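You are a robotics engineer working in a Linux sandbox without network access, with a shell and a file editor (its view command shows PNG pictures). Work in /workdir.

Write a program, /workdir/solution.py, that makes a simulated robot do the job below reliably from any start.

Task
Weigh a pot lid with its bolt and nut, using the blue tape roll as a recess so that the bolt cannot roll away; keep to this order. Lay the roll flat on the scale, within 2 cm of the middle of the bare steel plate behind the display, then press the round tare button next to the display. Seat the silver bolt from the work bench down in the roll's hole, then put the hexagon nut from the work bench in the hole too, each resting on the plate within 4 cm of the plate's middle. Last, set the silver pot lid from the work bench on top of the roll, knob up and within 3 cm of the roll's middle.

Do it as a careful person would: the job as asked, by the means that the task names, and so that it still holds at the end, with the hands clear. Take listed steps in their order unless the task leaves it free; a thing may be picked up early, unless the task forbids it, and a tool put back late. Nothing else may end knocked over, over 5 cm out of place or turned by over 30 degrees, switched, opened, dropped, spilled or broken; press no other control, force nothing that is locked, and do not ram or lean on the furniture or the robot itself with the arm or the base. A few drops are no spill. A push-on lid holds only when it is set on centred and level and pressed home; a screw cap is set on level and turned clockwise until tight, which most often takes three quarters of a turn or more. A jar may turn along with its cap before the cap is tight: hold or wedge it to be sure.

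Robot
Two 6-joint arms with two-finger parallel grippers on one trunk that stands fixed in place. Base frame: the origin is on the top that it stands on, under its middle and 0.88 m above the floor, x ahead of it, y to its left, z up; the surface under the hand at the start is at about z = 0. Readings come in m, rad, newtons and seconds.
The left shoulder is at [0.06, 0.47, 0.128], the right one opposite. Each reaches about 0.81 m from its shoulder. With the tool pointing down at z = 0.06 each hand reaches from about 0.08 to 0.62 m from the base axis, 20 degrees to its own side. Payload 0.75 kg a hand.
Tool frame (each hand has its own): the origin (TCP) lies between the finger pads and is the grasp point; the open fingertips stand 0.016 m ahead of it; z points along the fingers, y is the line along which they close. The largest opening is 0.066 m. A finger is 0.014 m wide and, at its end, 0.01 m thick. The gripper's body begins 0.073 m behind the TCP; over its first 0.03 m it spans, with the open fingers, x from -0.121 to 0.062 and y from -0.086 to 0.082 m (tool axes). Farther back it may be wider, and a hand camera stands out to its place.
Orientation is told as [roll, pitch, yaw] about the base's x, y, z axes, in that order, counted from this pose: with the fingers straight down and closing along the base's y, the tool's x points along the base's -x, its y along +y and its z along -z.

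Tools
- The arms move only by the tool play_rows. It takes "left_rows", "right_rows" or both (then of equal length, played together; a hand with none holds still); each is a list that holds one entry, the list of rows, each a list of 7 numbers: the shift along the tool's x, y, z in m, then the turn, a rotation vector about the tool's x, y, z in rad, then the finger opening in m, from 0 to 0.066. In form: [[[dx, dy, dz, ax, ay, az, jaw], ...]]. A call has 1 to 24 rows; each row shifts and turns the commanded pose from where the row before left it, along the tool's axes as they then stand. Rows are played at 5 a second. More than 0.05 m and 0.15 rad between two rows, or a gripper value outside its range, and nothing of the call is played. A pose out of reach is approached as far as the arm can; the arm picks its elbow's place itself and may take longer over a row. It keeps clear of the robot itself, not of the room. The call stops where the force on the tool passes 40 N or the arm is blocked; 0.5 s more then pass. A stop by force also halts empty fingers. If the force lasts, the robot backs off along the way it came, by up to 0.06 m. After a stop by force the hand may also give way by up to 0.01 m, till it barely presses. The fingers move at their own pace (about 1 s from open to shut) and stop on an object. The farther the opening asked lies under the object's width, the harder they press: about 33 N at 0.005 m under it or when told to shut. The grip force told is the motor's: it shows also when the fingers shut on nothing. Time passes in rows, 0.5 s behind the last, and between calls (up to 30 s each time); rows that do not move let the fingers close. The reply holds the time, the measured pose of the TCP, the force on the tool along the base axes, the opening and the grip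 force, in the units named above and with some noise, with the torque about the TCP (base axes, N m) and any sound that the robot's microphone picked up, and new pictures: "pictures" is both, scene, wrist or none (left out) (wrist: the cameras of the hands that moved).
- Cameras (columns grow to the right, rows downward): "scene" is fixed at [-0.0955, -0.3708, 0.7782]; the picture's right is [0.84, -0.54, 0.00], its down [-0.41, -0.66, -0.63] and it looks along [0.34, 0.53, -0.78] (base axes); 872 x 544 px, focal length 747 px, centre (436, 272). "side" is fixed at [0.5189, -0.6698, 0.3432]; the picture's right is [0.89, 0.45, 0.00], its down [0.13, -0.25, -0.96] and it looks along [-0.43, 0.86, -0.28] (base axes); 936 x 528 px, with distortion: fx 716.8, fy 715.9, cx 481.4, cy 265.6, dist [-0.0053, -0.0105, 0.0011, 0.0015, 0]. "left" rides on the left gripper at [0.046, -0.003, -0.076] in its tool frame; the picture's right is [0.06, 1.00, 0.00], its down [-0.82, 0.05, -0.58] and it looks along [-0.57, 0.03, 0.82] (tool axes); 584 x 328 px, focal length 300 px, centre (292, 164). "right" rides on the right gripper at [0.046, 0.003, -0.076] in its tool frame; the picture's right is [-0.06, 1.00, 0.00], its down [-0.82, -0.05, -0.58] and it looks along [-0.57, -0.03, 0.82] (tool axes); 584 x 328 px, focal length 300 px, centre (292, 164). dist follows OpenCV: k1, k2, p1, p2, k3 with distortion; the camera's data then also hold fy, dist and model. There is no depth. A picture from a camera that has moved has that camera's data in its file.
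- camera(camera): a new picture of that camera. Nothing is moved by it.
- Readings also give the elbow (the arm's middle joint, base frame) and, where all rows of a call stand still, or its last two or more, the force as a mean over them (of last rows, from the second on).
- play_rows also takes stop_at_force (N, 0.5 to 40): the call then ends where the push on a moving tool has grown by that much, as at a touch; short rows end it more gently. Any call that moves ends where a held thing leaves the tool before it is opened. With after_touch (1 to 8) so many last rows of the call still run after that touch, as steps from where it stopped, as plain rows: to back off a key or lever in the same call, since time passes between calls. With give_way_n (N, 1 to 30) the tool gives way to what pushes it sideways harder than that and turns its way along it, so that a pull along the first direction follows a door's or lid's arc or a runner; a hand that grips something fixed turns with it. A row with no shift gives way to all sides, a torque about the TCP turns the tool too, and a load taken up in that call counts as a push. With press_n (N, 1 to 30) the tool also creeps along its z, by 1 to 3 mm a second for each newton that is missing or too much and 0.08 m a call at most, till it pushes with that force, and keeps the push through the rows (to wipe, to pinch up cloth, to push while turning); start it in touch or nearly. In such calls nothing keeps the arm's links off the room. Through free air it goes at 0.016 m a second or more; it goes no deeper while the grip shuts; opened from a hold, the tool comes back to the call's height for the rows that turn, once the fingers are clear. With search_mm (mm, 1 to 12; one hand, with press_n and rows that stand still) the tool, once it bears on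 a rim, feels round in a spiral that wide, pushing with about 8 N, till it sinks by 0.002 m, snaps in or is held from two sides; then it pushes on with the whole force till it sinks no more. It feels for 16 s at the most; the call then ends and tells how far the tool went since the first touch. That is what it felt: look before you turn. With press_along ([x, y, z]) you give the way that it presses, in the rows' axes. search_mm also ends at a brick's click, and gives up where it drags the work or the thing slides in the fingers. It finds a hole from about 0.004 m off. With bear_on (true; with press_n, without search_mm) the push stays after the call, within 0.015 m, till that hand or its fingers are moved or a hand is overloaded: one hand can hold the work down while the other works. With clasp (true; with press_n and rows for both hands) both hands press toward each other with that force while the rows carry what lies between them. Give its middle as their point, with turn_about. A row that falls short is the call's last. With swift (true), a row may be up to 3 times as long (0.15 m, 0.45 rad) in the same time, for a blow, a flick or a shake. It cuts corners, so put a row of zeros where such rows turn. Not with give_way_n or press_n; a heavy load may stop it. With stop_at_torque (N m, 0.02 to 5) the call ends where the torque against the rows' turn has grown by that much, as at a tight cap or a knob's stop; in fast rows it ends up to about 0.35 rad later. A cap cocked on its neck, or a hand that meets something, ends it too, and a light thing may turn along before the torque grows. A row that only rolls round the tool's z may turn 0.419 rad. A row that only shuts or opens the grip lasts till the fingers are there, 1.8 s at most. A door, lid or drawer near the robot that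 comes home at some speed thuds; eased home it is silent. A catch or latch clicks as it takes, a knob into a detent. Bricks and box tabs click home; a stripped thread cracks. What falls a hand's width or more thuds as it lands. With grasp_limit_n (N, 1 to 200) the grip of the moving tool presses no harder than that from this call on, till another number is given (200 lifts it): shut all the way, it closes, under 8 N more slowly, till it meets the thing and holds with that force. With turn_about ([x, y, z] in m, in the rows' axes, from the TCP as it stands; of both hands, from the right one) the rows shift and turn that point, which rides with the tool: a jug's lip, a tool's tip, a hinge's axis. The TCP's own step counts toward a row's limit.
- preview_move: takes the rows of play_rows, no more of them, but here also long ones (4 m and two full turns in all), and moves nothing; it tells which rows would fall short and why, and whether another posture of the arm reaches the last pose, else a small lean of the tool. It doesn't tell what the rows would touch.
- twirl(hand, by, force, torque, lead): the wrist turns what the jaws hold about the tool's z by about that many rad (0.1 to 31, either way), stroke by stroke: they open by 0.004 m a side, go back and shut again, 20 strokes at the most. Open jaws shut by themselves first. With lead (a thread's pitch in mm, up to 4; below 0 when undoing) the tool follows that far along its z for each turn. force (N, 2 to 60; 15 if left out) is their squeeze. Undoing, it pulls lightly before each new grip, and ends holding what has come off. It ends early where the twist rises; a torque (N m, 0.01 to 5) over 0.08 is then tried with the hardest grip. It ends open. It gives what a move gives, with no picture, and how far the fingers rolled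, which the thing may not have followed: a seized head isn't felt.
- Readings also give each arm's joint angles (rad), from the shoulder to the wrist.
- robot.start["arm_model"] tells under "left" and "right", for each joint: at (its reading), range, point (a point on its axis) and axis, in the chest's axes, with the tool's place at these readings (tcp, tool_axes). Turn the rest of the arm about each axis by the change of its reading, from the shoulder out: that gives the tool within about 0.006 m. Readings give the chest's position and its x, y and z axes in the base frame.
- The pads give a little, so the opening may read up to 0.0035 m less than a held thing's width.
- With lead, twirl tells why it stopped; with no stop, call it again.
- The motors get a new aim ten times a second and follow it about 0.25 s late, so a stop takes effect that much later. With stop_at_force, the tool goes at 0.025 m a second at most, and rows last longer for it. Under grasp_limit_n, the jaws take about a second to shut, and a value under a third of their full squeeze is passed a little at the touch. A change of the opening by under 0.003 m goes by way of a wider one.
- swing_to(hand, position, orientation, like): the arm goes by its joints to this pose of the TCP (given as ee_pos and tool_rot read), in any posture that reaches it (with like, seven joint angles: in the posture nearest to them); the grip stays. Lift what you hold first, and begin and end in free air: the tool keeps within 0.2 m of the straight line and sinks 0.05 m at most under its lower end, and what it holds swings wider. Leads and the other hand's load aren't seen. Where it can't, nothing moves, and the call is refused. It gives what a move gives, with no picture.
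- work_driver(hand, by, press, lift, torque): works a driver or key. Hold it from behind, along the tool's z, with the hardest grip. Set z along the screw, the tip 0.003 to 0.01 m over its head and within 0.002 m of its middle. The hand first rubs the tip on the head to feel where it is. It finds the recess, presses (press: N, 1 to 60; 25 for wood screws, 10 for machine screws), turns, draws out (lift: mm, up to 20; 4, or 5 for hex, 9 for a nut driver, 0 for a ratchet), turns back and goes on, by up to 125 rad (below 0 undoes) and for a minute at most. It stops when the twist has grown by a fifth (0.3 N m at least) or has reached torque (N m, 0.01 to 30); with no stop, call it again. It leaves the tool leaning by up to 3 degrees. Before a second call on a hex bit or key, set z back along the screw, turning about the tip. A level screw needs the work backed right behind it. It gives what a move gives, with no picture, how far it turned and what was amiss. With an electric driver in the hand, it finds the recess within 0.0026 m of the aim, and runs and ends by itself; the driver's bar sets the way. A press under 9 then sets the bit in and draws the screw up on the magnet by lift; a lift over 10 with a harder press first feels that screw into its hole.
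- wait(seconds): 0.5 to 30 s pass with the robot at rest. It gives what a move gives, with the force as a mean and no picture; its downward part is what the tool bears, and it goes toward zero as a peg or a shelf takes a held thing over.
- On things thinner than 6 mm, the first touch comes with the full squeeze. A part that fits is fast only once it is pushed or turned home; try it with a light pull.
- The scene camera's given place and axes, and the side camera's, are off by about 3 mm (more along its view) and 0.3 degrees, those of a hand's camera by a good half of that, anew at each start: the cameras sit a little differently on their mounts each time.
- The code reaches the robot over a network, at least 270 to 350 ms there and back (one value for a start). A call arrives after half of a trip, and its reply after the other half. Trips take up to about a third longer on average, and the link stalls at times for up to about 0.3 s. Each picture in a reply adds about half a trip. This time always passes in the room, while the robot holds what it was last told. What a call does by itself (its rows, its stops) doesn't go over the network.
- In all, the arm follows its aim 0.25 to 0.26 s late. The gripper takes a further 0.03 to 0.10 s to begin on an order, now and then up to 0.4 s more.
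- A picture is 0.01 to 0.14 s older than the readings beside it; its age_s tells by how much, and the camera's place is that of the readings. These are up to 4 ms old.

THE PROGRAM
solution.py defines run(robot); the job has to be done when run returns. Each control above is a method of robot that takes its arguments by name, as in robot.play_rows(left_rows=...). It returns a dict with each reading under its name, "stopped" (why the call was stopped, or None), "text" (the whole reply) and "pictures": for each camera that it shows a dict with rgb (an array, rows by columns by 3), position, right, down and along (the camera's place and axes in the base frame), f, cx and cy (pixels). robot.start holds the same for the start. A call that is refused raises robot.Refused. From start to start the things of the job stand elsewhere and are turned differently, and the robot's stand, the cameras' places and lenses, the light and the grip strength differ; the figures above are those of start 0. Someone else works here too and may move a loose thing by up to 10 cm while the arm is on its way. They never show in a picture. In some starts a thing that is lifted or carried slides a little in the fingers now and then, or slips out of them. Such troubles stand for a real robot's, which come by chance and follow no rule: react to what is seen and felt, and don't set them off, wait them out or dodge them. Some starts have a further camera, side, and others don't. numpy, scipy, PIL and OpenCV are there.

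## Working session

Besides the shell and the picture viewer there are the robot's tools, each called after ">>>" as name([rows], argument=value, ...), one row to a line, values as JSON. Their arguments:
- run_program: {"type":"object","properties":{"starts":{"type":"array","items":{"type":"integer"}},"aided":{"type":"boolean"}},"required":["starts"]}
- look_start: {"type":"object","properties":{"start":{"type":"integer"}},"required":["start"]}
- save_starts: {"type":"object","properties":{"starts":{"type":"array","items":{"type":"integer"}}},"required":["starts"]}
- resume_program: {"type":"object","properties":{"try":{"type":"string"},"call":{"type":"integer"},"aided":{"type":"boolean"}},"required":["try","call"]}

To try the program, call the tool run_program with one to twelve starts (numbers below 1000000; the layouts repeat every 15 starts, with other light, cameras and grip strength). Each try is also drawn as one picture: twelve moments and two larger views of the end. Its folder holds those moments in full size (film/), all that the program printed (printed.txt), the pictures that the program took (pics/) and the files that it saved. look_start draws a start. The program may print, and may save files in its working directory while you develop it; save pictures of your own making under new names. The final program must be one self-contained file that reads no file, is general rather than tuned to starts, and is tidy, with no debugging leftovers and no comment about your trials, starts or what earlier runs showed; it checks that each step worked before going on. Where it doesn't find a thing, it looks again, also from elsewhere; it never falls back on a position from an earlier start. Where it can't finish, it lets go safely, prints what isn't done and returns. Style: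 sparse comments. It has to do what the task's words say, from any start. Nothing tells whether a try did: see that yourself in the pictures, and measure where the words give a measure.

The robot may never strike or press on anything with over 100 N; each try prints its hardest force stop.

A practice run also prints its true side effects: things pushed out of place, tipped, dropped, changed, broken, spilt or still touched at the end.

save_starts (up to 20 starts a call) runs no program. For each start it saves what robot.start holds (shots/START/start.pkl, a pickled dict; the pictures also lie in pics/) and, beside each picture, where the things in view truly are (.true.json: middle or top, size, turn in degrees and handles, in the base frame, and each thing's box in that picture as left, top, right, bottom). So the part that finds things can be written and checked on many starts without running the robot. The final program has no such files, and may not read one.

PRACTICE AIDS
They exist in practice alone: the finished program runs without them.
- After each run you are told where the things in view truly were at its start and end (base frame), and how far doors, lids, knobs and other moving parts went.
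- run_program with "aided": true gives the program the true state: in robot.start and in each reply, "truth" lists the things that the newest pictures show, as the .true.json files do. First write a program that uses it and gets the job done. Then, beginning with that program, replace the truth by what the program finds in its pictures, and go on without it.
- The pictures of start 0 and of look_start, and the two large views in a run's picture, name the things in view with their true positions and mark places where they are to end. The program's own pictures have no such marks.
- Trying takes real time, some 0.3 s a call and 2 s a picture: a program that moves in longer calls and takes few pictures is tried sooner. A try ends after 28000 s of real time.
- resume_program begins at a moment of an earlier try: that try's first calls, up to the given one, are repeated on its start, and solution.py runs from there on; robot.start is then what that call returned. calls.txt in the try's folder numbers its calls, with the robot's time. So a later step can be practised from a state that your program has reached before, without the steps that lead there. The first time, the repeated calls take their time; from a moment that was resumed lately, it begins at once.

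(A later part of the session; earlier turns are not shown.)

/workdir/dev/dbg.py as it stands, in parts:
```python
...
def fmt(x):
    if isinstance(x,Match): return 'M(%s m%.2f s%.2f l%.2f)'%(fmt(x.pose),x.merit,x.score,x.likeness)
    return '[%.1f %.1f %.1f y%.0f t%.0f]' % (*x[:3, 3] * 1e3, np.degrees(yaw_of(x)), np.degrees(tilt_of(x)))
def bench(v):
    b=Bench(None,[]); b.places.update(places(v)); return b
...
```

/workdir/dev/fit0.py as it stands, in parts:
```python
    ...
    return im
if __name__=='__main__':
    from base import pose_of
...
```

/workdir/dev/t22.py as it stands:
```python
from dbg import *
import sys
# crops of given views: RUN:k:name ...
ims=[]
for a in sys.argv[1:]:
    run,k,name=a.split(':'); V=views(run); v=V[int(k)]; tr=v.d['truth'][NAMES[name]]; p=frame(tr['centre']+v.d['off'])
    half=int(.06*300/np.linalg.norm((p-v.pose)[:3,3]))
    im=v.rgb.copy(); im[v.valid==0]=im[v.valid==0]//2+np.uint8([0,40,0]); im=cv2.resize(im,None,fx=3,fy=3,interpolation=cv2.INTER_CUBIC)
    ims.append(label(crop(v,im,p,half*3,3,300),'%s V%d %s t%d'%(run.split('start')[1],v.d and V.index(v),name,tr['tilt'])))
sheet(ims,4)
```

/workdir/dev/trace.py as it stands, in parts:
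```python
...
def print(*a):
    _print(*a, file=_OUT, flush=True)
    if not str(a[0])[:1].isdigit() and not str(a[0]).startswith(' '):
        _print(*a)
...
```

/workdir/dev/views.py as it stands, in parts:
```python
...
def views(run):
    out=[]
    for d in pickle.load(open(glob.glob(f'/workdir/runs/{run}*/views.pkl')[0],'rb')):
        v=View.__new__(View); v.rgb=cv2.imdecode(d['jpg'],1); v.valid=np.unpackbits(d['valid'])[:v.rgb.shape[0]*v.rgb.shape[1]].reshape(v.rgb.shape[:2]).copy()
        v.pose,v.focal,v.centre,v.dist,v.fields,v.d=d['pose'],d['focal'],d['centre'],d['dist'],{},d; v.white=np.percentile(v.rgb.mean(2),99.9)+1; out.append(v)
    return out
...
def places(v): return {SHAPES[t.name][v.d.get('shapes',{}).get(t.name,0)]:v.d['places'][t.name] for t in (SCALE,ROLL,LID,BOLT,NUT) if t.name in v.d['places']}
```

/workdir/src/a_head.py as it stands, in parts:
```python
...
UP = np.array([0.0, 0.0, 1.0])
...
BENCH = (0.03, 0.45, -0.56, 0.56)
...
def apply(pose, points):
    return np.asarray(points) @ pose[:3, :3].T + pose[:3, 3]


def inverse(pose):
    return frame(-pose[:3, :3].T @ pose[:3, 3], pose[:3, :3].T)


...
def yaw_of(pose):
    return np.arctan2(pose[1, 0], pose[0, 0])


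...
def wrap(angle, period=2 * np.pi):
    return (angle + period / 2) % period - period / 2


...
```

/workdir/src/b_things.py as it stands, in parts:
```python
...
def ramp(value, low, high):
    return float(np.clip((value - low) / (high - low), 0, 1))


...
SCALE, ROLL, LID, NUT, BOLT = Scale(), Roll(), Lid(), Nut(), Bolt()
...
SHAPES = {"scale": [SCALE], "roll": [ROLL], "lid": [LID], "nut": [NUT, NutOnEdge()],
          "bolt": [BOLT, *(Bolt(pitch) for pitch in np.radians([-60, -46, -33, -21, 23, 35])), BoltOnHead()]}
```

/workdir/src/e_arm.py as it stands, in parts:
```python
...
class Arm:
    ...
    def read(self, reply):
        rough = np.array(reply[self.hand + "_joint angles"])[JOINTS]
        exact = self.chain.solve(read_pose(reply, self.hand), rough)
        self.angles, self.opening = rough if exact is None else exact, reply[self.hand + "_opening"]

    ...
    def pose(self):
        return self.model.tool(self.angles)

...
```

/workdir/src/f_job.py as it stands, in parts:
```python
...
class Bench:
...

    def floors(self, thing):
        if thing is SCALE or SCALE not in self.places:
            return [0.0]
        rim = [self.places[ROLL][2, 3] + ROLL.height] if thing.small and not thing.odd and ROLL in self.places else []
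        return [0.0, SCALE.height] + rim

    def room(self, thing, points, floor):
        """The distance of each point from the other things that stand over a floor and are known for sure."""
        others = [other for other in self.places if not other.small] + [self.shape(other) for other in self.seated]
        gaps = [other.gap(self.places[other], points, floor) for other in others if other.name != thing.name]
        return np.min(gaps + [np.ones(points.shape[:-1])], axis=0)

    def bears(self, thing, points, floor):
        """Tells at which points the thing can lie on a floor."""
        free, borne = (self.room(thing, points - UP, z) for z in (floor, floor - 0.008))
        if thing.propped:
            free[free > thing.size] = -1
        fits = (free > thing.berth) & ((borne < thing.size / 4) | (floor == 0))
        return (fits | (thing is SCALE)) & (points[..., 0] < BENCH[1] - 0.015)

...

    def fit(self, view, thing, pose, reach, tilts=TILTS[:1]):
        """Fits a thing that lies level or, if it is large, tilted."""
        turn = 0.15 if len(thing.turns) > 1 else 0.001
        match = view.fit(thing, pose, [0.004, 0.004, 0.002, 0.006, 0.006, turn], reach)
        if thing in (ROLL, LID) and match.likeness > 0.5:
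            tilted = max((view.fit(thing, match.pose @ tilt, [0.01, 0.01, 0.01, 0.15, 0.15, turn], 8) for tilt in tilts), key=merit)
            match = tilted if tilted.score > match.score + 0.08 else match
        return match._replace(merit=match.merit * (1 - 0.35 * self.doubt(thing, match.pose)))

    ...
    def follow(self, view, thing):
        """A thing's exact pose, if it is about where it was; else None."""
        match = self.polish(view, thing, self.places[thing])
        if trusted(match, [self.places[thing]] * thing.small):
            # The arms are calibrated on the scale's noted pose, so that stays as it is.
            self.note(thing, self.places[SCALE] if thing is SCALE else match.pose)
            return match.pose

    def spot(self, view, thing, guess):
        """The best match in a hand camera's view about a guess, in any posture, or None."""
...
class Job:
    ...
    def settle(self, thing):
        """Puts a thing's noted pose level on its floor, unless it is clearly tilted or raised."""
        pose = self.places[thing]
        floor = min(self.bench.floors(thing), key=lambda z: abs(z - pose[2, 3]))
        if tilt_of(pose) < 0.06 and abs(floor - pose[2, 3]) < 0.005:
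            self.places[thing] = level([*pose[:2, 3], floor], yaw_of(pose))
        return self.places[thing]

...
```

>>> run_program(starts=[70,71,72,73,74,75,76,77], aided=true)

```text
start 70: the program ran to its end; ended at 1094 s after 446 calls; force stops 0; side effects: none; picture: runs/020_start70/film.png
truly, at the start (base frame, m): masking tape middle [0.329, -0.281, 0.013], turned -35.0 degrees; kitchen scale pan top [0.323, -0.081, 0.018], turned -90.0 degrees; kitchen scale tare button middle [0.219, -0.136, 0.019], slid to -0.0 (shut 0.0, open 0.002); bolt middle [0.195, -0.213, 0.009], turned -157.0 degrees; nut middle [0.238, 0.069, 0.004], turned -44.0 degrees; metal lid middle [0.35, 0.12, 0.031], turned -90.0 degrees; kitchen scale middle [0.305, -0.081, 0.009], turned -90.0 degrees; copper drum middle [0.588, -0.239, 0.072], turned -70.0 degrees; sanding block middle [0.27, 0.27, 0.015], turned -10.0 degrees; hand brush middle [0.4, 0.37, 0.039], turned -87.0 degrees; copper drum middle [0.62, -0.558, 0.072], turned -20.0 degrees
truly, at the end (base frame, m): masking tape middle [0.322, -0.079, 0.031], turned -33.0 degrees; kitchen scale pan top [0.323, -0.081, 0.018], turned -90.0 degrees; kitchen scale tare button middle [0.219, -0.136, 0.019], slid to -0.0 (shut 0.0, open 0.002); bolt middle [0.32, -0.073, 0.025], turned 22.0 degrees; nut middle [0.325, -0.09, 0.022], turned 120.0 degrees; metal lid middle [0.324, -0.082, 0.058], turned -75.0 degrees; polish tin middle [0.265, 0.42, 0.014], turned -80.0 degrees; degreaser bottle middle [0.385, 0.58, 0.112], turned -70.0 degrees; hand brush middle [0.4, 0.37, 0.039], turned -87.0 degrees; sanding block middle [0.27, 0.27, 0.015], turned -10.0 degrees; index card middle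 [0.25, 0.6, 0.001], turned -86.0 degrees; ink pad middle [0.143, 0.625, 0.008], turned 0.0 degrees; pot handle middle [0.046, 0.653, 0.008], turned -81.0 degrees; copper drum middle [0.6, 0.39, 0.072], turned -90.0 degrees; steel parts dish middle [0.235, 0.76, 0.021], turned -90.0 degrees; rubber stamp middle [0.385, 0.73, 0.039], turned -90.0 degrees
truly, parts that move: kitchen scale tare button slides from 0 (shut) to 2 (open) mm: -0 at the start, -0 to 2 on the way, -0 at the end
CAMERAS scene right left
bolt: it is no longer there
DROP bolt at 98 mm
bolt: dropped on purpose
DROP bolt at 119 mm
bolt: dropped on purpose
DROP bolt at 106 mm
bolt: dropped on purpose
bolt: it slipped out of the fingers
DROP nut at 88 mm
nut: dropped on purpose
DROP nut at 98 mm
nut: dropped on purpose
DROP nut at 5 mm
nut: dropped on purpose
Done.
END calls 446 time 1094 real 1372

start 71: the program ran to its end; ended at 1051 s after 452 calls; force stops 0; side effects: none; picture: runs/020_start71/film.png
truly, at the start (base frame, m): masking tape middle [0.327, -0.199, 0.013], turned 63.0 degrees; kitchen scale pan top [0.323, 0.019, 0.018], turned -90.0 degrees; kitchen scale tare button middle [0.219, -0.036, 0.019], slid to -0.0 (shut 0.0, open 0.002); bolt middle [0.206, -0.183, 0.009], turned -109.0 degrees; nut middle [0.239, 0.273, 0.004], turned 150.0 degrees; metal lid middle [0.356, 0.211, 0.031], turned 2.0 degrees; kitchen scale middle [0.305, 0.019, 0.009], turned -90.0 degrees; copper drum middle [0.588, -0.139, 0.072], turned -70.0 degrees; sanding block middle [0.27, 0.37, 0.015], turned -10.0 degrees; hand brush middle [0.4, 0.47, 0.039], turned -87.0 degrees; polish tin middle [0.265, 0.52, 0.014], turned -80.0 degrees
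truly, at the end (base frame, m): masking tape middle [0.321, 0.013, 0.031], turned 74.0 degrees; kitchen scale pan top [0.323, 0.019, 0.018], turned -90.0 degrees; kitchen scale tare button middle [0.219, -0.036, 0.019], slid to -0.0 (shut 0.0, open 0.002); bolt middle [0.321, 0.023, 0.024], turned 34.0 degrees; nut middle [0.319, 0.02, 0.034], turned 120.0 degrees; metal lid middle [0.323, 0.011, 0.058], turned 8.0 degrees; sanding block middle [0.27, 0.37, 0.015], turned -10.0 degrees; polish tin middle [0.265, 0.52, 0.014], turned -80.0 degrees; hand brush middle [0.4, 0.47, 0.039], turned -87.0 degrees; degreaser bottle trigger middle [0.375, 0.709, 0.18], turned to -0.0 degrees (shut 0.0, open 20.0); degreaser bottle middle [0.385, 0.68, 0.112], turned -70.0 degrees; index card middle [0.25, 0.7, 0.001], turned -86.0 degrees; ink pad middle [0.143, 0.725, 0.008], turned 0.0 degrees; copper drum middle [0.6, 0.49, 0.072], turned -90.0 degrees; copper drum middle [0.62, -0.458, 0.072], turned -20.0 degrees
truly, parts that move: kitchen scale tare button slides from 0 (shut) to 2 (open) mm: -0 at the start, -0 to 2 on the way, -0 at the end; degreaser bottle trigger turns from 0 (shut) to 20 (open) degrees: -0 at the start, -0 to -0 on the way, -0 at the end
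CAMERAS scene right left
DROP bolt at 100 mm
bolt: dropped on purpose
DROP bolt at 123 mm
bolt: dropped on purpose
DROP bolt at 125 mm
bolt: dropped on purpose
DROP nut at 104 mm
nut: dropped on purpose
nut: it is no longer there
DROP nut at 109 mm
nut: dropped on purpose
DROP nut at 26 mm
nut: dropped on purpose
lid: it slipped out of the fingers
lid: it slipped out of the fingers
lid: it slipped out of the fingers
Done.
END calls 452 time 1051 real 1304

start 72: the program ran to its end; ended at 983 s after 380 calls; force stops 0; side effects: none; picture: runs/020_start72/film.png
truly, at the start (base frame, m): masking tape middle [0.321, -0.25, 0.013], turned -160.0 degrees; kitchen scale pan top [0.323, -0.081, 0.018], turned -90.0 degrees; kitchen scale tare button middle [0.219, -0.136, 0.019], slid to -0.0 (shut 0.0, open 0.002); bolt middle [0.206, -0.27, 0.009], turned 114.0 degrees; nut middle [0.188, 0.028, 0.004], turned 175.0 degrees; metal lid middle [0.35, 0.12, 0.031], turned -90.0 degrees; kitchen scale middle [0.305, -0.081, 0.009], turned -90.0 degrees; sanding block middle [0.27, 0.27, 0.015], turned -10.0 degrees; copper drum middle [0.588, -0.239, 0.072], turned -70.0 degrees; hand brush middle [0.4, 0.37, 0.039], turned -87.0 degrees
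truly, at the end (base frame, m): masking tape middle [0.321, -0.079, 0.031], turned -158.0 degrees; kitchen scale pan top [0.323, -0.081, 0.018], turned -90.0 degrees; kitchen scale tare button middle [0.219, -0.136, 0.019], slid to -0.0 (shut 0.0, open 0.002); bolt middle [0.316, -0.071, 0.024], turned -157.0 degrees; nut middle [0.338, -0.102, 0.026], turned 87.0 degrees; metal lid middle [0.323, -0.08, 0.058], turned -74.0 degrees; degreaser bottle trigger middle [0.375, 0.609, 0.18], turned to -0.0 degrees (shut 0.0, open 20.0); polish tin middle [0.265, 0.42, 0.014], turned -80.0 degrees; degreaser bottle middle [0.385, 0.58, 0.112], turned -70.0 degrees; hand brush middle [0.4, 0.37, 0.039], turned -87.0 degrees; sanding block middle [0.27, 0.27, 0.015], turned -10.0 degrees; index card middle [0.25, 0.6, 0.001], turned -86.0 degrees; ink pad middle [0.143, 0.625, 0.008], turned 0.0 degrees; pot handle middle [0.046, 0.653, 0.008], turned -81.0 degrees; copper drum middle [0.6, 0.39, 0.072], turned -90.0 degrees; pot handle middle [-0.019, 0.649, 0.008], turned -90.0 degrees
truly, parts that move: kitchen scale tare button slides from 0 (shut) to 2 (open) mm: -0 at the start, -0 to 2 on the way, -0 at the end; degreaser bottle trigger turns from 0 (shut) to 20 (open) degrees: -0 at the start, -0 to -0 on the way, -0 at the end
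CAMERAS scene right left
DROP bolt at 104 mm
bolt: dropped on purpose
DROP bolt at 111 mm
bolt: dropped on purpose
DROP bolt at 111 mm
bolt: dropped on purpose
DROP nut at 104 mm
nut: dropped on purpose
DROP nut at 98 mm
nut: dropped on purpose
DROP nut at 18 mm
nut: dropped on purpose
Done.
END calls 380 time 983 real 1373

start 73: the program ran to its end; ended at 910 s after 375 calls; force stops 0; side effects: none; picture: runs/020_start73/film.png
truly, at the start (base frame, m): masking tape middle [0.331, -0.214, 0.013], turned -164.0 degrees; kitchen scale pan top [0.323, -0.031, 0.018], turned -90.0 degrees; kitchen scale tare button middle [0.219, -0.086, 0.019], slid to -0.0 (shut 0.0, open 0.002); bolt middle [0.213, -0.194, 0.009], turned 90.0 degrees; nut middle [0.237, 0.181, 0.004], turned 119.0 degrees; metal lid middle [0.35, 0.17, 0.031], turned -90.0 degrees; kitchen scale middle [0.305, -0.031, 0.009], turned -90.0 degrees; sanding block middle [0.27, 0.32, 0.015], turned -10.0 degrees; hand brush middle [0.4, 0.42, 0.039], turned -87.0 degrees; copper drum middle [0.588, -0.189, 0.072], turned -70.0 degrees; polish tin middle [0.265, 0.47, 0.014], turned -80.0 degrees; copper drum middle [0.6, 0.44, 0.072], turned -90.0 degrees
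truly, at the end (base frame, m): masking tape middle [0.322, -0.03, 0.031], turned -166.0 degrees; kitchen scale pan top [0.323, -0.031, 0.018], turned -90.0 degrees; kitchen scale tare button middle [0.219, -0.086, 0.019], slid to -0.0 (shut 0.0, open 0.002); bolt middle [0.316, -0.023, 0.026], turned -149.0 degrees; nut middle [0.321, -0.039, 0.022], turned 45.0 degrees; metal lid middle [0.323, -0.032, 0.058], turned -90.0 degrees; polish tin middle [0.265, 0.47, 0.014], turned -80.0 degrees; sanding block middle [0.27, 0.32, 0.015], turned -10.0 degrees; hand brush middle [0.4, 0.42, 0.039], turned -87.0 degrees; degreaser bottle trigger middle [0.375, 0.659, 0.18], turned to -0.0 degrees (shut 0.0, open 20.0); degreaser bottle middle [0.385, 0.63, 0.112], turned -70.0 degrees; index card middle [0.25, 0.65, 0.001], turned -86.0 degrees; ink pad middle [0.143, 0.675, 0.008], turned 0.0 degrees; copper drum middle [0.6, 0.44, 0.072], turned -90.0 degrees; pot handle middle [0.046, 0.703, 0.008], turned -81.0 degrees; copper drum middle [0.62, -0.508, 0.072], turned -20.0 degrees
truly, parts that move: kitchen scale tare button slides from 0 (shut) to 2 (open) mm: -0 at the start, -0 to 2 on the way, -0 at the end; degreaser bottle trigger turns from 0 (shut) to 20 (open) degrees: -0 at the start, -0 to -0 on the way, -0 at the end
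CAMERAS scene right left side
DROP bolt at 101 mm
bolt: dropped on purpose
DROP bolt at 93 mm
bolt: dropped on purpose
DROP bolt at 102 mm
bolt: dropped on purpose
DROP nut at 109 mm
nut: dropped on purpose
DROP nut at 93 mm
nut: dropped on purpose
DROP nut at 11 mm
nut: dropped on purpose
Done.
END calls 375 time 909 real 1319

start 74: the program ran to its end; ended at 1113 s after 430 calls; force stops 0; side effects: none; picture: runs/020_start74/film.png
truly, at the start (base frame, m): masking tape middle [0.336, -0.199, 0.013], turned -172.0 degrees; kitchen scale pan top [0.323, -0.031, 0.018], turned -90.0 degrees; kitchen scale tare button middle [0.219, -0.086, 0.019], slid to -0.0 (shut 0.0, open 0.002); bolt middle [0.205, -0.23, 0.009], turned 49.0 degrees; nut middle [0.231, 0.217, 0.004], turned -2.0 degrees; metal lid middle [0.35, 0.17, 0.031], turned -90.0 degrees; copper drum middle [0.588, -0.189, 0.072], turned -70.0 degrees; kitchen scale middle [0.305, -0.031, 0.009], turned -90.0 degrees; sanding block middle [0.27, 0.32, 0.015], turned -10.0 degrees; hand brush middle [0.4, 0.42, 0.039], turned -87.0 degrees; copper drum middle [0.62, -0.508, 0.072], turned -20.0 degrees; polish tin middle [0.265, 0.47, 0.014], turned -80.0 degrees; copper drum middle [0.6, 0.44, 0.072], turned -90.0 degrees
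truly, at the end (base frame, m): masking tape middle [0.32, -0.034, 0.031], turned -177.0 degrees; kitchen scale pan top [0.323, -0.031, 0.018], turned -90.0 degrees; kitchen scale tare button middle [0.219, -0.086, 0.019], slid to -0.0 (shut 0.0, open 0.002); bolt middle [0.317, -0.024, 0.024], turned 31.0 degrees; nut middle [0.338, -0.015, 0.032], turned 0.0 degrees; metal lid middle [0.32, -0.036, 0.058], turned -90.0 degrees; polish tin middle [0.265, 0.47, 0.014], turned -80.0 degrees; sanding block middle [0.27, 0.32, 0.015], turned -10.0 degrees; hand brush middle [0.4, 0.42, 0.039], turned -87.0 degrees; degreaser bottle middle [0.385, 0.63, 0.112], turned -70.0 degrees; index card middle [0.25, 0.65, 0.001], turned -86.0 degrees; ink pad middle [0.143, 0.675, 0.008], turned 0.0 degrees; copper drum middle [0.6, 0.44, 0.072], turned -90.0 degrees; pot handle middle [0.046, 0.703, 0.008], turned -81.0 degrees; copper drum middle [0.62, -0.508, 0.072], turned -20.0 degrees
truly, parts that move: kitchen scale tare button slides from 0 (shut) to 2 (open) mm: -0 at the start, -0 to 2 on the way, -0 at the end
CAMERAS scene right left side
DROP bolt at 124 mm
bolt: dropped on purpose
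DROP bolt at 110 mm
bolt: dropped on purpose
DROP bolt at 118 mm
bolt: dropped on purpose
DROP nut at 103 mm
nut: dropped on purpose
DROP nut at 99 mm
nut: dropped on purpose
DROP nut at 24 mm
nut: dropped on purpose
nut: it is no longer there
nut: it is no longer there
nut: the grasp missed
nut: the grasp missed
nut: the grasp missed
Done.
END calls 430 time 1112 real 1612

start 75: the program ran to its end; ended at 941 s after 376 calls; force stops 0; side effects: none; picture: runs/020_start75/film.png
truly, at the start (base frame, m): masking tape middle [0.34, -0.16, 0.013], turned -90.0 degrees; kitchen scale pan top [0.323, 0.019, 0.018], turned -90.0 degrees; kitchen scale tare button middle [0.219, -0.036, 0.019], slid to -0.0 (shut 0.0, open 0.002); bolt middle [0.228, -0.146, 0.009], turned 22.0 degrees; nut middle [0.237, 0.224, 0.004], turned 120.0 degrees; metal lid middle [0.35, 0.22, 0.031], turned -90.0 degrees; kitchen scale middle [0.305, 0.019, 0.009], turned -90.0 degrees; sanding block middle [0.27, 0.37, 0.015], turned -10.0 degrees; hand brush middle [0.4, 0.47, 0.039], turned -87.0 degrees; copper drum middle [0.588, -0.139, 0.072], turned -70.0 degrees; polish tin middle [0.265, 0.52, 0.014], turned -80.0 degrees
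truly, at the end (base frame, m): masking tape middle [0.322, 0.019, 0.031], turned -90.0 degrees; kitchen scale pan top [0.323, 0.019, 0.018], turned -90.0 degrees; kitchen scale tare button middle [0.219, -0.036, 0.019], slid to -0.0 (shut 0.0, open 0.002); bolt middle [0.316, 0.024, 0.026], turned -146.0 degrees; nut middle [0.308, -0.01, 0.026], turned -31.0 degrees; metal lid middle [0.322, 0.019, 0.058], turned -90.0 degrees; sanding block middle [0.27, 0.37, 0.015], turned -10.0 degrees; hand brush middle [0.4, 0.47, 0.039], turned -87.0 degrees; polish tin middle [0.265, 0.52, 0.014], turned -80.0 degrees; degreaser bottle trigger middle [0.375, 0.709, 0.18], turned to -0.0 degrees (shut 0.0, open 20.0); degreaser bottle middle [0.385, 0.68, 0.112], turned -70.0 degrees; index card middle [0.25, 0.7, 0.001], turned -86.0 degrees; ink pad middle [0.143, 0.725, 0.008], turned 0.0 degrees; copper drum middle [0.6, 0.49, 0.072], turned -90.0 degrees; copper drum middle [0.62, -0.458, 0.072], turned -20.0 degrees
truly, parts that move: kitchen scale tare button slides from 0 (shut) to 2 (open) mm: -0 at the start, -0 to 2 on the way, -0 at the end; degreaser bottle trigger turns from 0 (shut) to 20 (open) degrees: -0 at the start, -0 to -0 on the way, -0 at the end
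CAMERAS scene right left
DROP bolt at 92 mm
bolt: dropped on purpose
DROP bolt at 103 mm
bolt: dropped on purpose
DROP bolt at 123 mm
bolt: dropped on purpose
DROP nut at 106 mm
nut: dropped on purpose
DROP nut at 101 mm
nut: dropped on purpose
DROP nut at 22 mm
nut: dropped on purpose
Done.
END calls 376 time 941 real 1327

start 76: the program ran to its end; ended at 950 s after 368 calls; force stops 0; side effects: none; picture: runs/020_start76/film.png
truly, at the start (base frame, m): masking tape middle [0.332, -0.29, 0.013], turned -119.0 degrees; kitchen scale pan top [0.323, -0.081, 0.018], turned -90.0 degrees; kitchen scale tare button middle [0.219, -0.136, 0.019], slid to -0.0 (shut 0.0, open 0.002); bolt middle [0.182, -0.258, 0.009], turned 148.0 degrees; nut middle [0.208, 0.027, 0.004], turned 74.0 degrees; metal lid middle [0.35, 0.12, 0.031], turned -90.0 degrees; kitchen scale middle [0.305, -0.081, 0.009], turned -90.0 degrees; sanding block middle [0.27, 0.27, 0.015], turned -10.0 degrees; copper drum middle [0.588, -0.239, 0.072], turned -70.0 degrees; copper drum middle [0.62, -0.558, 0.072], turned -20.0 degrees; hand brush middle [0.4, 0.37, 0.039], turned -87.0 degrees
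truly, at the end (base frame, m): masking tape middle [0.322, -0.08, 0.031], turned -120.0 degrees; kitchen scale pan top [0.323, -0.081, 0.018], turned -90.0 degrees; kitchen scale tare button middle [0.219, -0.136, 0.019], slid to -0.0 (shut 0.0, open 0.002); bolt middle [0.317, -0.071, 0.024], turned -150.0 degrees; nut middle [0.328, -0.107, 0.022], turned 162.0 degrees; metal lid middle [0.321, -0.081, 0.058], turned -75.0 degrees; polish tin middle [0.265, 0.42, 0.014], turned -80.0 degrees; degreaser bottle middle [0.385, 0.58, 0.112], turned -70.0 degrees; hand brush middle [0.4, 0.37, 0.039], turned -87.0 degrees; sanding block middle [0.27, 0.27, 0.015], turned -10.0 degrees; index card middle [0.25, 0.6, 0.001], turned -86.0 degrees; ink pad middle [0.143, 0.625, 0.008], turned 0.0 degrees; pot handle middle [0.046, 0.653, 0.008], turned -81.0 degrees; copper drum middle [0.6, 0.39, 0.072], turned -90.0 degrees; pot handle middle [-0.018, 0.649, 0.008], turned -90.0 degrees; steel parts dish middle [0.235, 0.76, 0.021], turned -90.0 degrees
truly, parts that move: kitchen scale tare button slides from 0 (shut) to 2 (open) mm: -0 at the start, -0 to 2 on the way, -0 at the end
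CAMERAS scene right left side
bolt: it is no longer there
DROP bolt at 107 mm
bolt: dropped on purpose
DROP bolt at 106 mm
bolt: dropped on purpose
DROP bolt at 123 mm
bolt: dropped on purpose
DROP nut at 101 mm
nut: dropped on purpose
DROP nut at 92 mm
nut: dropped on purpose
DROP nut at 22 mm
nut: dropped on purpose
Done.
END calls 368 time 950 real 1355

start 77: the program ran to its end; ended at 905 s after 339 calls; force stops 0; side effects: none; picture: runs/020_start77/film.png
truly, at the start (base frame, m): masking tape middle [0.311, -0.214, 0.013], turned -94.0 degrees; kitchen scale pan top [0.323, -0.031, 0.018], turned -90.0 degrees; kitchen scale tare button middle [0.219, -0.086, 0.019], slid to -0.0 (shut 0.0, open 0.002); bolt middle [0.191, -0.207, 0.009], turned -44.0 degrees; nut middle [0.24, 0.094, 0.004], turned 171.0 degrees; metal lid middle [0.35, 0.17, 0.031], turned -90.0 degrees; copper drum middle [0.588, -0.189, 0.072], turned -70.0 degrees; kitchen scale middle [0.305, -0.031, 0.009], turned -90.0 degrees; copper drum middle [0.62, -0.508, 0.072], turned -20.0 degrees; sanding block middle [0.27, 0.32, 0.015], turned -10.0 degrees; hand brush middle [0.4, 0.42, 0.039], turned -87.0 degrees
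truly, at the end (base frame, m): masking tape middle [0.321, -0.034, 0.031], turned -82.0 degrees; kitchen scale pan top [0.323, -0.031, 0.018], turned -90.0 degrees; kitchen scale tare button middle [0.219, -0.086, 0.019], slid to -0.0 (shut 0.0, open 0.002); bolt middle [0.32, -0.027, 0.025], turned 23.0 degrees; nut middle [0.331, -0.056, 0.026], turned -76.0 degrees; metal lid middle [0.32, -0.035, 0.058], turned -90.0 degrees; polish tin middle [0.265, 0.47, 0.014], turned -80.0 degrees; sanding block middle [0.27, 0.32, 0.015], turned -10.0 degrees; hand brush middle [0.4, 0.42, 0.039], turned -87.0 degrees; copper drum middle [0.62, -0.508, 0.072], turned -20.0 degrees
truly, parts that move: kitchen scale tare button slides from 0 (shut) to 2 (open) mm: -0 at the start, -0 to 2 on the way, -0 at the end
CAMERAS scene right left side
DROP bolt at 110 mm
bolt: dropped on purpose
DROP bolt at 115 mm
bolt: dropped on purpose
DROP bolt at 101 mm
bolt: dropped on purpose
DROP nut at 99 mm
nut: dropped on purpose
DROP nut at 100 mm
nut: dropped on purpose
DROP nut at 11 mm
nut: dropped on purpose
Done.
END calls 339 time 904 real 1356
```

```bash
cd /workdir; for s in 71 74; do echo == $s; awk '/DROP nut at 2[46]/{p=1} p' runs/020_start$s/trace.txt | grep -v "lower\|swing\|touch" | cut -c1-210 | head -${N:-48}; done
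```

```text
== 71
DROP nut at 26 mm
   MOVED 344 nut [0.318, 0.019, 0.069] -> [0.319, 0.02, 0.034] tilt 176
345 place  !! dropped on purpose
nut: dropped on purpose
351 follow V48 roll -> [321.2 2.7 17.1 y-0 t0] M0([321.2 2.7 17.1 y-0 t0] m0.95 l1.00) true [321.0 3.0 18.5 y74 t0] t0
351 follow V48 bolt -> [321.5 10.3 18.1 y30 t1] M0([321.5 10.3 18.1 y30 t1] m0.64 l0.78) true [320.0 12.0 15.5 y34 t0] t119
351 spot V48 nut -> M0([322.9 7.0 18.5 y53 t0] m0.62 l0.75) true [318.0 9.0 30.0 y120 t0] t176
351 follow V48 scale -> [304.8 7.1 -0.9 y0 t0] M0([304.8 7.1 -0.9 y0 t0] m0.66 l1.00) true [304.0 8.0 0.0 y0 t0] t0
351 follow V48 roll -> [321.2 2.7 17.1 y-0 t0] M0([321.2 2.7 17.1 y-0 t0] m0.96 l1.00) true [321.0 3.0 18.5 y74 t0] t0
351 in_place roll 0.002 -> True true [321.0 3.0 18.5 y74 t0] t0
351 in_place nut -> True true [318.0 9.0 30.0 y120 t0] t176
353 spot V49 lid -> M0([357.7 199.5 3.2 y-0 t0] m0.82 l1.00) true [355.0 200.0 0.0 y2 t0] t0
353 in_place roll 0.008 -> True true [321.0 3.0 18.5 y74 t0] t0
353 in_place lid -> False true [355.0 200.0 0.0 y2 t0] t0
353 plan lid False -> ((left lid [0.0 2.2 56.5 y-90 lean8]) 0.066 False) true [355.0 200.0 0.0 y2 t0] t0
356 follow V50 lid -> [357.2 200.6 3.5 y-0 t0] M0([357.2 200.6 3.5 y-0 t0] m0.68 l1.00) true [355.0 200.0 0.0 y2 t0] t0
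361 pick (left lid [0.0 2.2 56.5 y-90 lean8]) 0.066 -> None grip [0.0 3.0 55.0 y-90 lean8] o37.0 true [355.0 200.0 0.0 y2 t0] t0
   STOP 362 stopped in row 6 (left hand): the held thing left the tool; the commanded pose is now the measured one
362 place  !! it slipped out of the fingers
lid: it slipped out of the fingers
369 spot V51 lid -> M0([352.3 201.9 2.8 y-0 t0] m0.81 l1.00) true [349.0 203.0 0.0 y3 t0] t0
369 follow V51 scale -> None M0([298.6 6.9 0.6 y-180 t0] m0.24 l1.00) true [304.0 8.0 0.0 y0 t0] t0
371 follow V52 roll -> [321.3 2.8 16.9 y-0 t0] M0([321.3 2.8 16.9 y-0 t0] m0.95 l1.00) true [321.0 3.0 18.5 y74 t0] t0
371 follow V52 bolt -> None M0([321.7 11.0 17.9 y29 t1] m0.31 l0.73) true [320.0 12.0 15.5 y34 t0] t119
371 follow V52 nut -> [321.8 4.2 18.8 y50 t0] M0([321.8 4.2 18.8 y50 t0] m0.55 l0.74) true [318.0 9.0 30.0 y120 t0] t176
371 spot V52 scale -> M0([304.2 7.9 0.6 y0 t0] m0.90 l1.00) true [304.0 8.0 0.0 y0 t0] t0
371 follow V51 roll -> [324.5 1.7 18.3 y-0 t0] M0([324.5 1.7 18.3 y-0 t0] m0.95 l1.00) true [321.0 3.0 18.5 y74 t0] t0
371 in_place roll 0.008 -> True true [321.0 3.0 18.5 y74 t0] t0
371 in_place lid -> False true [349.0 203.0 0.0 y3 t0] t0
371 plan lid False -> ((left lid [0.0 2.2 56.5 y-90 lean8]) 0.066 False) true [349.0 203.0 0.0 y3 t0] t0
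374 follow V53 lid -> [351.5 204.2 3.4 y-0 t0] M0([351.5 204.2 3.4 y-0 t0] m0.70 l1.00) true [349.0 203.0 0.0 y3 t0] t0
379 pick (left lid [0.0 2.2 56.5 y-90 lean8]) 0.066 -> None grip [0.0 2.2 55.4 y-90 lean8] o37.0 true [348.0 203.0 0.0 y3 t0] t0
   SLIDE 382 metal lid [ 0.6 -2.9 23.8  1. ] [103.1   7.   43.3  16. ] o0.0
   STOP 382 stopped in row 10 (left hand): the held thing left the tool; the commanded pose is now the measured one
382 place  !! it slipped out of the fingers
lid: it slipped out of the fingers
389 follow V54 roll -> [321.0 0.6 17.1 y-0 t0] M0([321.0 0.6 17.1 y-0 t0] m0.64 l1.00) true [320.0 2.0 18.5 y74 t0] t0
389 follow V54 bolt -> None M0([321.8 8.3 17.8 y26 t1] m0.23 l0.50) true [320.0 12.0 15.5 y34 t0] t119
389 follow V54 nut -> None M0([317.4 3.2 18.9 y49 t0] m0.41 l0.70) true [318.0 9.0 30.0 y120 t0] t176
389 spot V54 lid -> M0([332.2 102.2 25.2 y-0 t18] m0.76 l1.00) true [333.0 111.0 22.0 y5 t0] t16
389 follow V54 scale -> [304.7 7.0 0.8 y0 t0] M0([304.7 7.0 0.8 y0 t0] m0.85 l1.00) true [304.0 8.0 0.0 y0 t0] t0
389 in_place lid -> False true [333.0 111.0 22.0 y5 t0] t16
389 plan lid True -> ((left lid [0.0 0.0 56.0 y-90 lean0]) 0.066 True) true [333.0 111.0 22.0 y5 t0] t16
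391 follow V55 lid -> [333.2 105.4 26.6 y0 t16] M0([333.2 105.4 26.6 y0 t16] m0.72 l1.00) true [333.0 111.0 22.0 y5 t0] t16
396 pick (left lid [0.0 0.0 56.0 y-90 lean0]) 0.066 -> None grip [0.0 0.6 54.9 y-90 lean0] o37.1 true [332.0 111.0 22.0 y5 t0] t16
   SLIDE 399 metal lid [-2.4 -2.6 27.5 15. ] [-1.3 -3.1 27.3  1. ] o37.1
406 set_down [357.2 200.6 0.0 y-0 t0] -> True grip [0.0 0.6 54.9 y-90 lean0] o37.1
411 spot V56 lid -> M0([357.4 198.4 3.1 y0 t0] m0.81 l1.00) true [355.0 199.0 0.0 y6 t0] t0
== 74
DROP nut at 24 mm
   MOVED 337 nut [0.319, -0.026, 0.066] -> [0.338, -0.015, 0.032] tilt 4
338 place  !! dropped on purpose
nut: dropped on purpose
344 follow V49 roll -> [316.1 -35.0 17.4 y-0 t0] M0([316.1 -35.0 17.4 y-0 t0] m0.96 l1.00) true [316.0 -34.5 18.5 y-177 t0] t0
344 follow V49 bolt -> [313.3 -27.1 19.4 y-155 t0] M0([313.3 -27.1 19.4 y-155 t0] m0.50 l0.81) true [313.0 -24.5 15.5 y31 t0] t119
344 spot V49 nut -> M0([330.3 -10.9 41.9 y7 t0] m0.55 l0.73) true [334.0 -15.5 28.0 y0 t0] t4
346 follow V50 roll -> [316.6 -35.2 17.6 y-0 t0] M0([316.6 -35.2 17.6 y-0 t0] m0.97 l1.00) true [316.0 -34.5 18.5 y-177 t0] t0
346 follow V50 bolt -> [315.7 -25.6 19.2 y-154 t0] M0([315.7 -25.6 19.2 y-154 t0] m0.57 l0.78) true [313.0 -24.5 15.5 y31 t0] t119
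346 spot V50 nut -> M1([284.7 -32.0 17.6 y79 t0] m0.41 l0.70) true [334.0 -15.5 28.0 y0 t0] t4
348 follow V51 roll -> [316.7 -34.6 17.3 y-0 t0] M0([316.7 -34.6 17.3 y-0 t0] m0.95 l1.00) true [316.0 -34.5 18.5 y-177 t0] t0
348 follow V51 bolt -> [314.5 -26.7 18.9 y23 t0] M0([314.5 -26.7 18.9 y23 t0] m0.60 l0.72) true [313.0 -24.5 15.5 y31 t0] t119
348 spot V51 nut -> M0([335.5 -9.1 41.8 y1 t0] m0.53 l0.70) true [334.0 -15.5 28.0 y0 t0] t4
348 follow V51 scale -> [301.1 -31.5 -0.2 y0 t0] M0([301.1 -31.5 -0.2 y0 t0] m0.95 l1.00) true [301.0 -31.5 0.0 y0 t0] t0
348 follow V51 roll -> [316.7 -34.6 17.3 y-0 t0] M0([316.7 -34.6 17.3 y-0 t0] m0.95 l1.00) true [316.0 -34.5 18.5 y-177 t0] t0
348 in_place roll 0.002 -> True true [316.0 -34.5 18.5 y-177 t0] t0
348 in_place nut -> False true [334.0 -15.5 28.0 y0 t0] t4
348 plan nut False -> ((left nut [1.1 1.9 20.5 y-120 lean8]) 0.032 True) true [334.0 -15.5 28.0 y0 t0] t4
350 follow V52 nut -> None M0([337.1 -8.4 40.9 y-1 t0] m0.42 l0.70) true [334.0 -15.5 28.0 y0 t0] t4
350 pick (left nut [1.1 1.9 20.5 y-120 lean8]) 0.032 !! it is no longer there
nut: it is no longer there
352 follow V53 roll -> [316.8 -35.3 17.4 y0 t0] M0([316.8 -35.3 17.4 y0 t0] m0.96 l1.00) true [316.0 -34.5 18.5 y-177 t0] t0
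352 follow V53 bolt -> [314.9 -26.7 18.8 y-155 t0] M0([314.9 -26.7 18.8 y-155 t0] m0.53 l0.79) true [313.0 -24.5 15.5 y31 t0] t119
352 spot V53 nut -> M1([296.6 -11.5 19.2 y26 t0] m0.39 l0.70) true [334.0 -15.5 28.0 y0 t0] t4
354 follow V54 roll -> [316.2 -35.1 17.3 y-0 t0] M0([316.2 -35.1 17.3 y-0 t0] m0.95 l1.00) true [316.0 -34.5 18.5 y-177 t0] t0
354 follow V54 bolt -> [314.0 -27.2 18.7 y24 t0] M0([314.0 -27.2 18.7 y24 t0] m0.57 l0.71) true [313.0 -24.5 15.5 y31 t0] t119
354 spot V54 nut -> M0([335.9 -9.9 40.6 y3 t0] m0.56 l0.70) true [334.0 -15.5 28.0 y0 t0] t4
354 follow V54 scale -> [300.8 -32.0 -0.3 y-0 t0] M0([300.8 -32.0 -0.3 y-0 t0] m0.88 l1.00) true [301.0 -31.5 0.0 y0 t0] t0
354 follow V54 roll -> [316.2 -35.1 17.3 y0 t0] M0([316.2 -35.1 17.3 y0 t0] m0.95 l1.00) true [316.0 -34.5 18.5 y-177 t0] t0
354 in_place roll 0.002 -> True true [316.0 -34.5 18.5 y-177 t0] t0
354 in_place nut -> False true [334.0 -15.5 28.0 y0 t0] t4
354 plan nut False -> ((left nut [-4.4 0.0 20.8 y0 lean16]) 0.032 True) true [334.0 -15.5 28.0 y0 t0] t4
357 follow V55 nut -> None M0([333.1 -10.7 41.7 y5 t0] m0.20 l0.70) true [334.0 -15.5 28.0 y0 t0] t4
357 pick (left nut [-4.4 0.0 20.8 y0 lean16]) 0.032 !! it is no longer there
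nut: it is no longer there
359 follow V56 roll -> [316.5 -35.0 17.4 y0 t0] M0([316.5 -35.0 17.4 y0 t0] m0.95 l1.00) true [316.0 -34.5 18.5 y-177 t0] t0
359 follow V56 bolt -> [314.4 -27.0 18.9 y24 t0] M0([314.4 -27.0 18.9 y24 t0] m0.60 l0.71) true [313.0 -24.5 15.5 y31 t0] t119
359 spot V56 nut -> M0([336.5 -9.4 41.7 y5 t0] m0.54 l0.70) true [334.0 -15.5 28.0 y0 t0] t4
359 follow V56 scale -> [301.1 -31.9 -0.2 y0 t0] M0([301.1 -31.9 -0.2 y0 t0] m0.85 l1.00) true [301.0 -31.5 0.0 y0 t0] t0
359 follow V56 roll -> [316.4 -35.0 17.4 y0 t0] M0([316.4 -35.0 17.4 y0 t0] m0.95 l1.00) true [316.0 -34.5 18.5 y-177 t0] t0
359 in_place roll 0.002 -> True true [316.0 -34.5 18.5 y-177 t0] t0
359 in_place nut -> False true [334.0 -15.5 28.0 y0 t0] t4
359 plan nut False -> ((left nut [-3.3 5.6 20.7 y-60 lean24]) 0.032 True) true [334.0 -15.5 28.0 y0 t0] t4
362 follow V57 nut -> None M0([335.4 -12.5 42.3 y4 t0] m0.27 l0.70) true [334.0 -15.5 28.0 y0 t0] t4
368 pick (left nut [-3.3 5.6 20.7 y-60 lean24]) 0.032 !! the grasp missed
nut: the grasp missed
373 follow V58 roll -> [316.5 -35.3 17.4 y-0 t0] M0([316.5 -35.3 17.4 y-0 t0] m0.96 l1.00) true [316.0 -34.5 18.5 y-177 t0] t0
373 follow V58 bolt -> [317.9 -24.1 19.4 y-154 t0] M0([317.9 -24.1 19.4 y-154 t0] m0.54 l0.82) true [313.0 -24.5 15.5 y31 t0] t119
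```

```bash
cd /workdir && awk '/^373 follow V58 roll/{p=1} p' runs/020_start74/trace.txt | grep  "spot\|in_place nut\|pick" | cut -c1-200 | head -20; cd dev; python3 t22.py 020_start71:48:nut 020_start74:49:nut 020_start74:50:nut 020_start74:51:nut 020_start74:53:nut 020_start74:54:nut 020_start74:58:nut 020_start71:52:nut
```

```text
373 spot V58 nut -> M0([331.3 -9.7 41.7 y-3 t0] m0.53 l0.75) true [334.0 -15.5 28.0 y0 t0] t4
373 in_place nut -> False true [334.0 -15.5 28.0 y0 t0] t4
381 pick (left nut [-1.1 1.9 20.5 y-60 lean8]) 0.032 !! the grasp missed
386 spot V60 nut -> M1([297.1 -11.7 18.1 y24 t0] m0.39 l0.70) true [334.0 -15.5 28.0 y0 t0] t4
388 spot V61 nut -> M1([291.4 -37.6 17.7 y111 t0] m0.58 l0.91) true [334.0 -15.5 28.0 y0 t0] t4
390 spot V62 nut -> M0([331.5 -10.2 41.2 y4 t0] m0.52 l0.72) true [334.0 -15.5 28.0 y0 t0] t4
390 in_place nut -> False true [334.0 -15.5 28.0 y0 t0] t4
399 pick (left nut [3.3 5.6 20.7 y-120 lean24]) 0.032 !! the grasp missed
404 spot V64 nut -> M1([291.5 -37.8 18.0 y117 t0] m0.60 l0.87) true [334.0 -15.5 28.0 y0 t0] t4
404 in_place nut1 -> True true [334.0 -15.5 24.0 y0 t0] t4
406 spot V65 lid -> M0([348.1 169.6 1.5 y-0 t0] m0.83 l1.00) true [346.0 169.5 0.0 y-90 t0] t0
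414 pick (left lid [0.0 4.4 56.8 y-90 lean16]) 0.066 -> None grip [0.0 5.1 56.2 y-90 lean16] o37.5 true [346.0 169.5 0.0 y-90 t0] t0
429 spot V67 lid -> M0([316.1 -36.5 29.0 y-0 t0] m0.72 l1.00) true [316.0 -36.5 27.0 y-90 t0] t0
```

View /tmp/a.png

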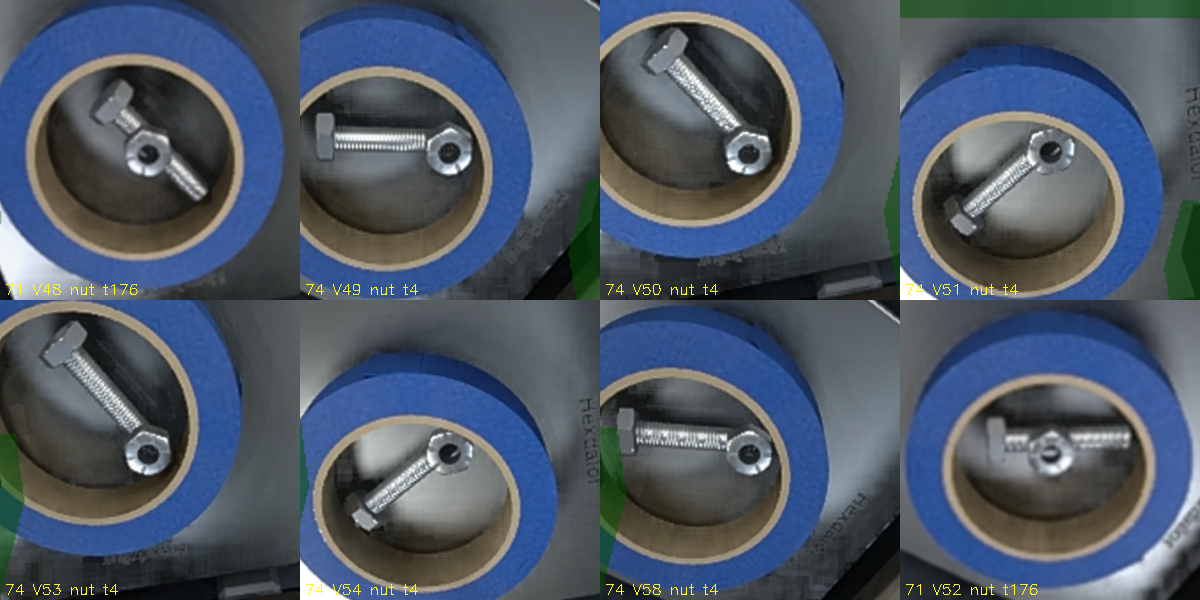

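```bash
cd /workdir && python3 - <<'E'
p='src/f_job.py'; s=open(p).read()
old=s[s.index("    def floors(self"):s.index("    def room(self")]
s=s.replace(old,'''    def floors(self, thing):
        """The heights at which a thing may lie: on the bench, the scale, the roll's rim or the bolt's shank."""
        floors = [0.0] + [SCALE.height] * (thing is not SCALE and SCALE in self.places)
        if thing in (BOLT, NUT) and ROLL in self.places:
            floors.append(self.places[ROLL][2, 3] + ROLL.height)
        return floors + [SCALE.height + 0.011] * (thing is NUT and BOLT in self.seated)

    def floor_under(self, thing, pose):
        return min(self.floors(thing), key=lambda z: abs(z - pose[2, 3]))

''')
old=s[s.index("    def bears(self"):s.index("    def fit(self, view, thing")]
s=s.replace(old,'''    def footing(self, thing, points, floor):
        """How far each point is from what stands over a floor, and from what makes that floor."""
        return self.room(thing, points - UP, floor), self.room(thing, points - UP, floor - 0.008) * (floor > 0)

    def bears(self, thing, points, floor):
        """Tells at which points the thing can lie on a floor."""
        free, overhang = self.footing(thing, points, floor)
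        fits = (free > thing.berth) & (overhang < thing.size / 4) & ~(thing.propped & (free > thing.size))
        return (fits | (thing is SCALE)) & (points[..., 0] < BENCH[1] - 0.015)

    def doubt(self, thing, pose):
        """Nothing passes through other things or stays up unpropped; the scale's button and digits resemble a nut."""
        if thing is SCALE and SCALE in self.places:
            return 0.4 * (abs(wrap(yaw_of(pose) - yaw_of(self.places[SCALE]))) > 2)
        if isinstance(thing, Bolt):
            room, overlap = (self.room(thing, apply(pose, thing.body) - drop, pose[2, 3]).min() for drop in (0, UP))
            return ramp(room, 0.003, -0.001) + thing.propped * (0.3 + max(ramp(room, 0.008, 0.014), ramp(overlap, 0.001, 0.005)))
        if isinstance(thing, Nut) and SCALE in self.places:
            free, overhang = self.footing(thing, pose[:3, 3], self.floor_under(thing, pose))
            x, y, _ = apply(inverse(self.places[SCALE]), pose[:3, 3]) - SCALE.button
            mimic = 1.5 * (np.hypot(x, y) < 0.014) + 0.6 * (abs(x) < 0.016 and 0.018 < y < 0.092)
            return mimic + max(ramp(free, 0.002, -0.001), ramp(overhang, 0.002, 0.006))
        return 0.0

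''')
s=s.replace('''        floor = min(self.bench.floors(thing), key=lambda z: abs(z - pose[2, 3]))
''','''        floor = self.bench.floor_under(thing, pose)
''')
open(p,'w').write(s)
E
cat dev/t19.py; cat > dev/t30.py <<'E'
from dbg import *
import sys
from multiprocessing import Pool
cv2.setNumThreads(1)
def one(a):
    run,k=a; v=views(run)[k]; b=bench(v); b.seated=[BOLT]
    for o in (ROLL,BOLT): b.follow(v,o)
    tr=v.d['truth']['nut']; c=np.array(tr['centre'])+v.d['off']
    m=b.spot(v,NUT,b.places[ROLL][:3,3])
    return '%s V%d shape%d %s true %s t%d err %.1f'%(run,k,SHAPES['nut'].index(m.thing),fmt(m),np.round(c*1e3),tr['tilt'],np.linalg.norm(m.pose[:3,3]+UP*m.thing.height/2-c)*1e3)
if __name__=='__main__':
    jobs=[('020_start71',48),('020_start71',52)]+[('020_start74',k) for k in (49,50,51,53,54,56,58,60,61,62,64)]
    for l in Pool(8).map(one,jobs): print(l)
E
cd dev; nproc; time python3 t30.py
```

```text
from dbg import *
import sys
# spot() on all stored find views of a small thing: which shape wins?
name=sys.argv[1]; base=SHAPES[name][0]
runs=sys.argv[2:] or RUNS+['012_start5','012_start7','012_start13','012_start16']
for run in runs:
    V=views(run)
    v5=[v for v in V if 'scale' in v.d['places'] and 'roll' in v.d['places']][0]
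    off=(places(v5)[SCALE]-truth(v5,SCALE))[:3,3]*[1,1,0]
    for k,v in enumerate(V):
        if not v.d['hand'] or not ('find:'+name in v.d['tag'] or 'inspect:'+name in v.d['tag']): continue
        b=bench(v); tr=v.d['truth'].get(name)
        if tr is None or ROLL not in b.places: continue
        c=tr['centre']+off
        if name=='nut': b.seated=[BOLT]
        guess=b.places[b.shape(base)][:3,3] if b.shape(base) in b.places else c
        if apart(b.places[ROLL],frame(guess))<.12: b.follow(v,ROLL)
        t0=time.time(); log=[]; s0=b.search
        def s(*a): 
            r=s0(*a); log.extend(r); return r
        b.search=s
        m=b.spot(v,base,guess)
        if m is None: print(run,k,None); continue
        cen=apply(m.pose,UP*m.thing.height/2) if not hasattr(m.thing,'axis') else apply(m.pose@m.thing.axis,[0,0,0])
        other=max([x for x in log if x.thing.odd!=m.thing.odd],key=merit,default=None)
        far=max([x for x in log if apart(x.pose,frame(c))>.012],key=merit,default=None)
        print(run,k,'seen' if v.shows(c[None])[0] else 'HID ','true',(c*1e3).round(),'t',tr['tilt'],'-> sh%d m%.2f err'%(SHAPES[name].index(m.thing),m.merit),((cen-c)*1e3).round(),
              'other %.2f'%other.merit if other else '','far sh%d %.2f'%(SHAPES[name].index(far.thing),far.merit) if far else '','%.1fs'%(time.time()-t0),flush=True)
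2
020_start71 V48 shape0 M([318.5 8.3 29.4 y0 t0] m0.71 s0.82 l0.82) true [318.   9.  34.] t176 err 1.1
020_start71 V52 shape0 M([318.6 9.0 29.6 y1 t0] m0.64 s0.78 l0.74) true [318.   9.  34.] t176 err 0.7
020_start74 V49 shape0 M([333.3 -15.2 29.1 y62 t0] m0.64 s0.85 l0.74) true [334. -16.  32.] t4 err 1.3
020_start74 V50 shape0 M([333.2 -15.9 29.7 y-1 t0] m0.84 s0.90 l0.91) true [334. -16.  32.] t4 err 1.9
020_start74 V51 shape0 M([334.6 -14.3 29.7 y1 t0] m0.56 s0.71 l0.70) true [334. -16.  32.] t4 err 2.2
020_start74 V53 shape0 M([333.7 -15.8 29.2 y-2 t0] m0.81 s0.94 l0.81) true [334. -16.  32.] t4 err 1.2
020_start74 V54 shape0 M([334.3 -15.0 29.5 y2 t0] m0.57 s0.73 l0.70) true [334. -16.  32.] t4 err 1.6
020_start74 V56 shape0 M([334.5 -14.9 29.6 y1 t0] m0.57 s0.73 l0.70) true [334. -16.  32.] t4 err 1.8
020_start74 V58 shape0 M([333.8 -15.2 29.1 y3 t0] m0.67 s0.83 l0.72) true [334. -16.  32.] t4 err 1.2
020_start74 V60 shape0 M([333.8 -15.8 28.9 y1 t0] m0.81 s0.92 l0.83) true [334. -16.  32.] t4 err 1.0
020_start74 V61 shape0 M([334.6 -14.7 29.4 y2 t0] m0.57 s0.73 l0.70) true [334. -16.  32.] t4 err 1.8
020_start74 V62 shape0 M([333.8 -15.5 28.7 y3 t0] m0.69 s0.85 l0.73) true [334. -16.  32.] t4 err 0.8
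020_start74 V64 shape0 M([334.2 -15.2 29.3 y1 t0] m0.56 s0.71 l0.70) true [334. -16.  32.] t4 err 1.4
real	0m56.168s
user	1m44.428s
sys	0m1.851s
```

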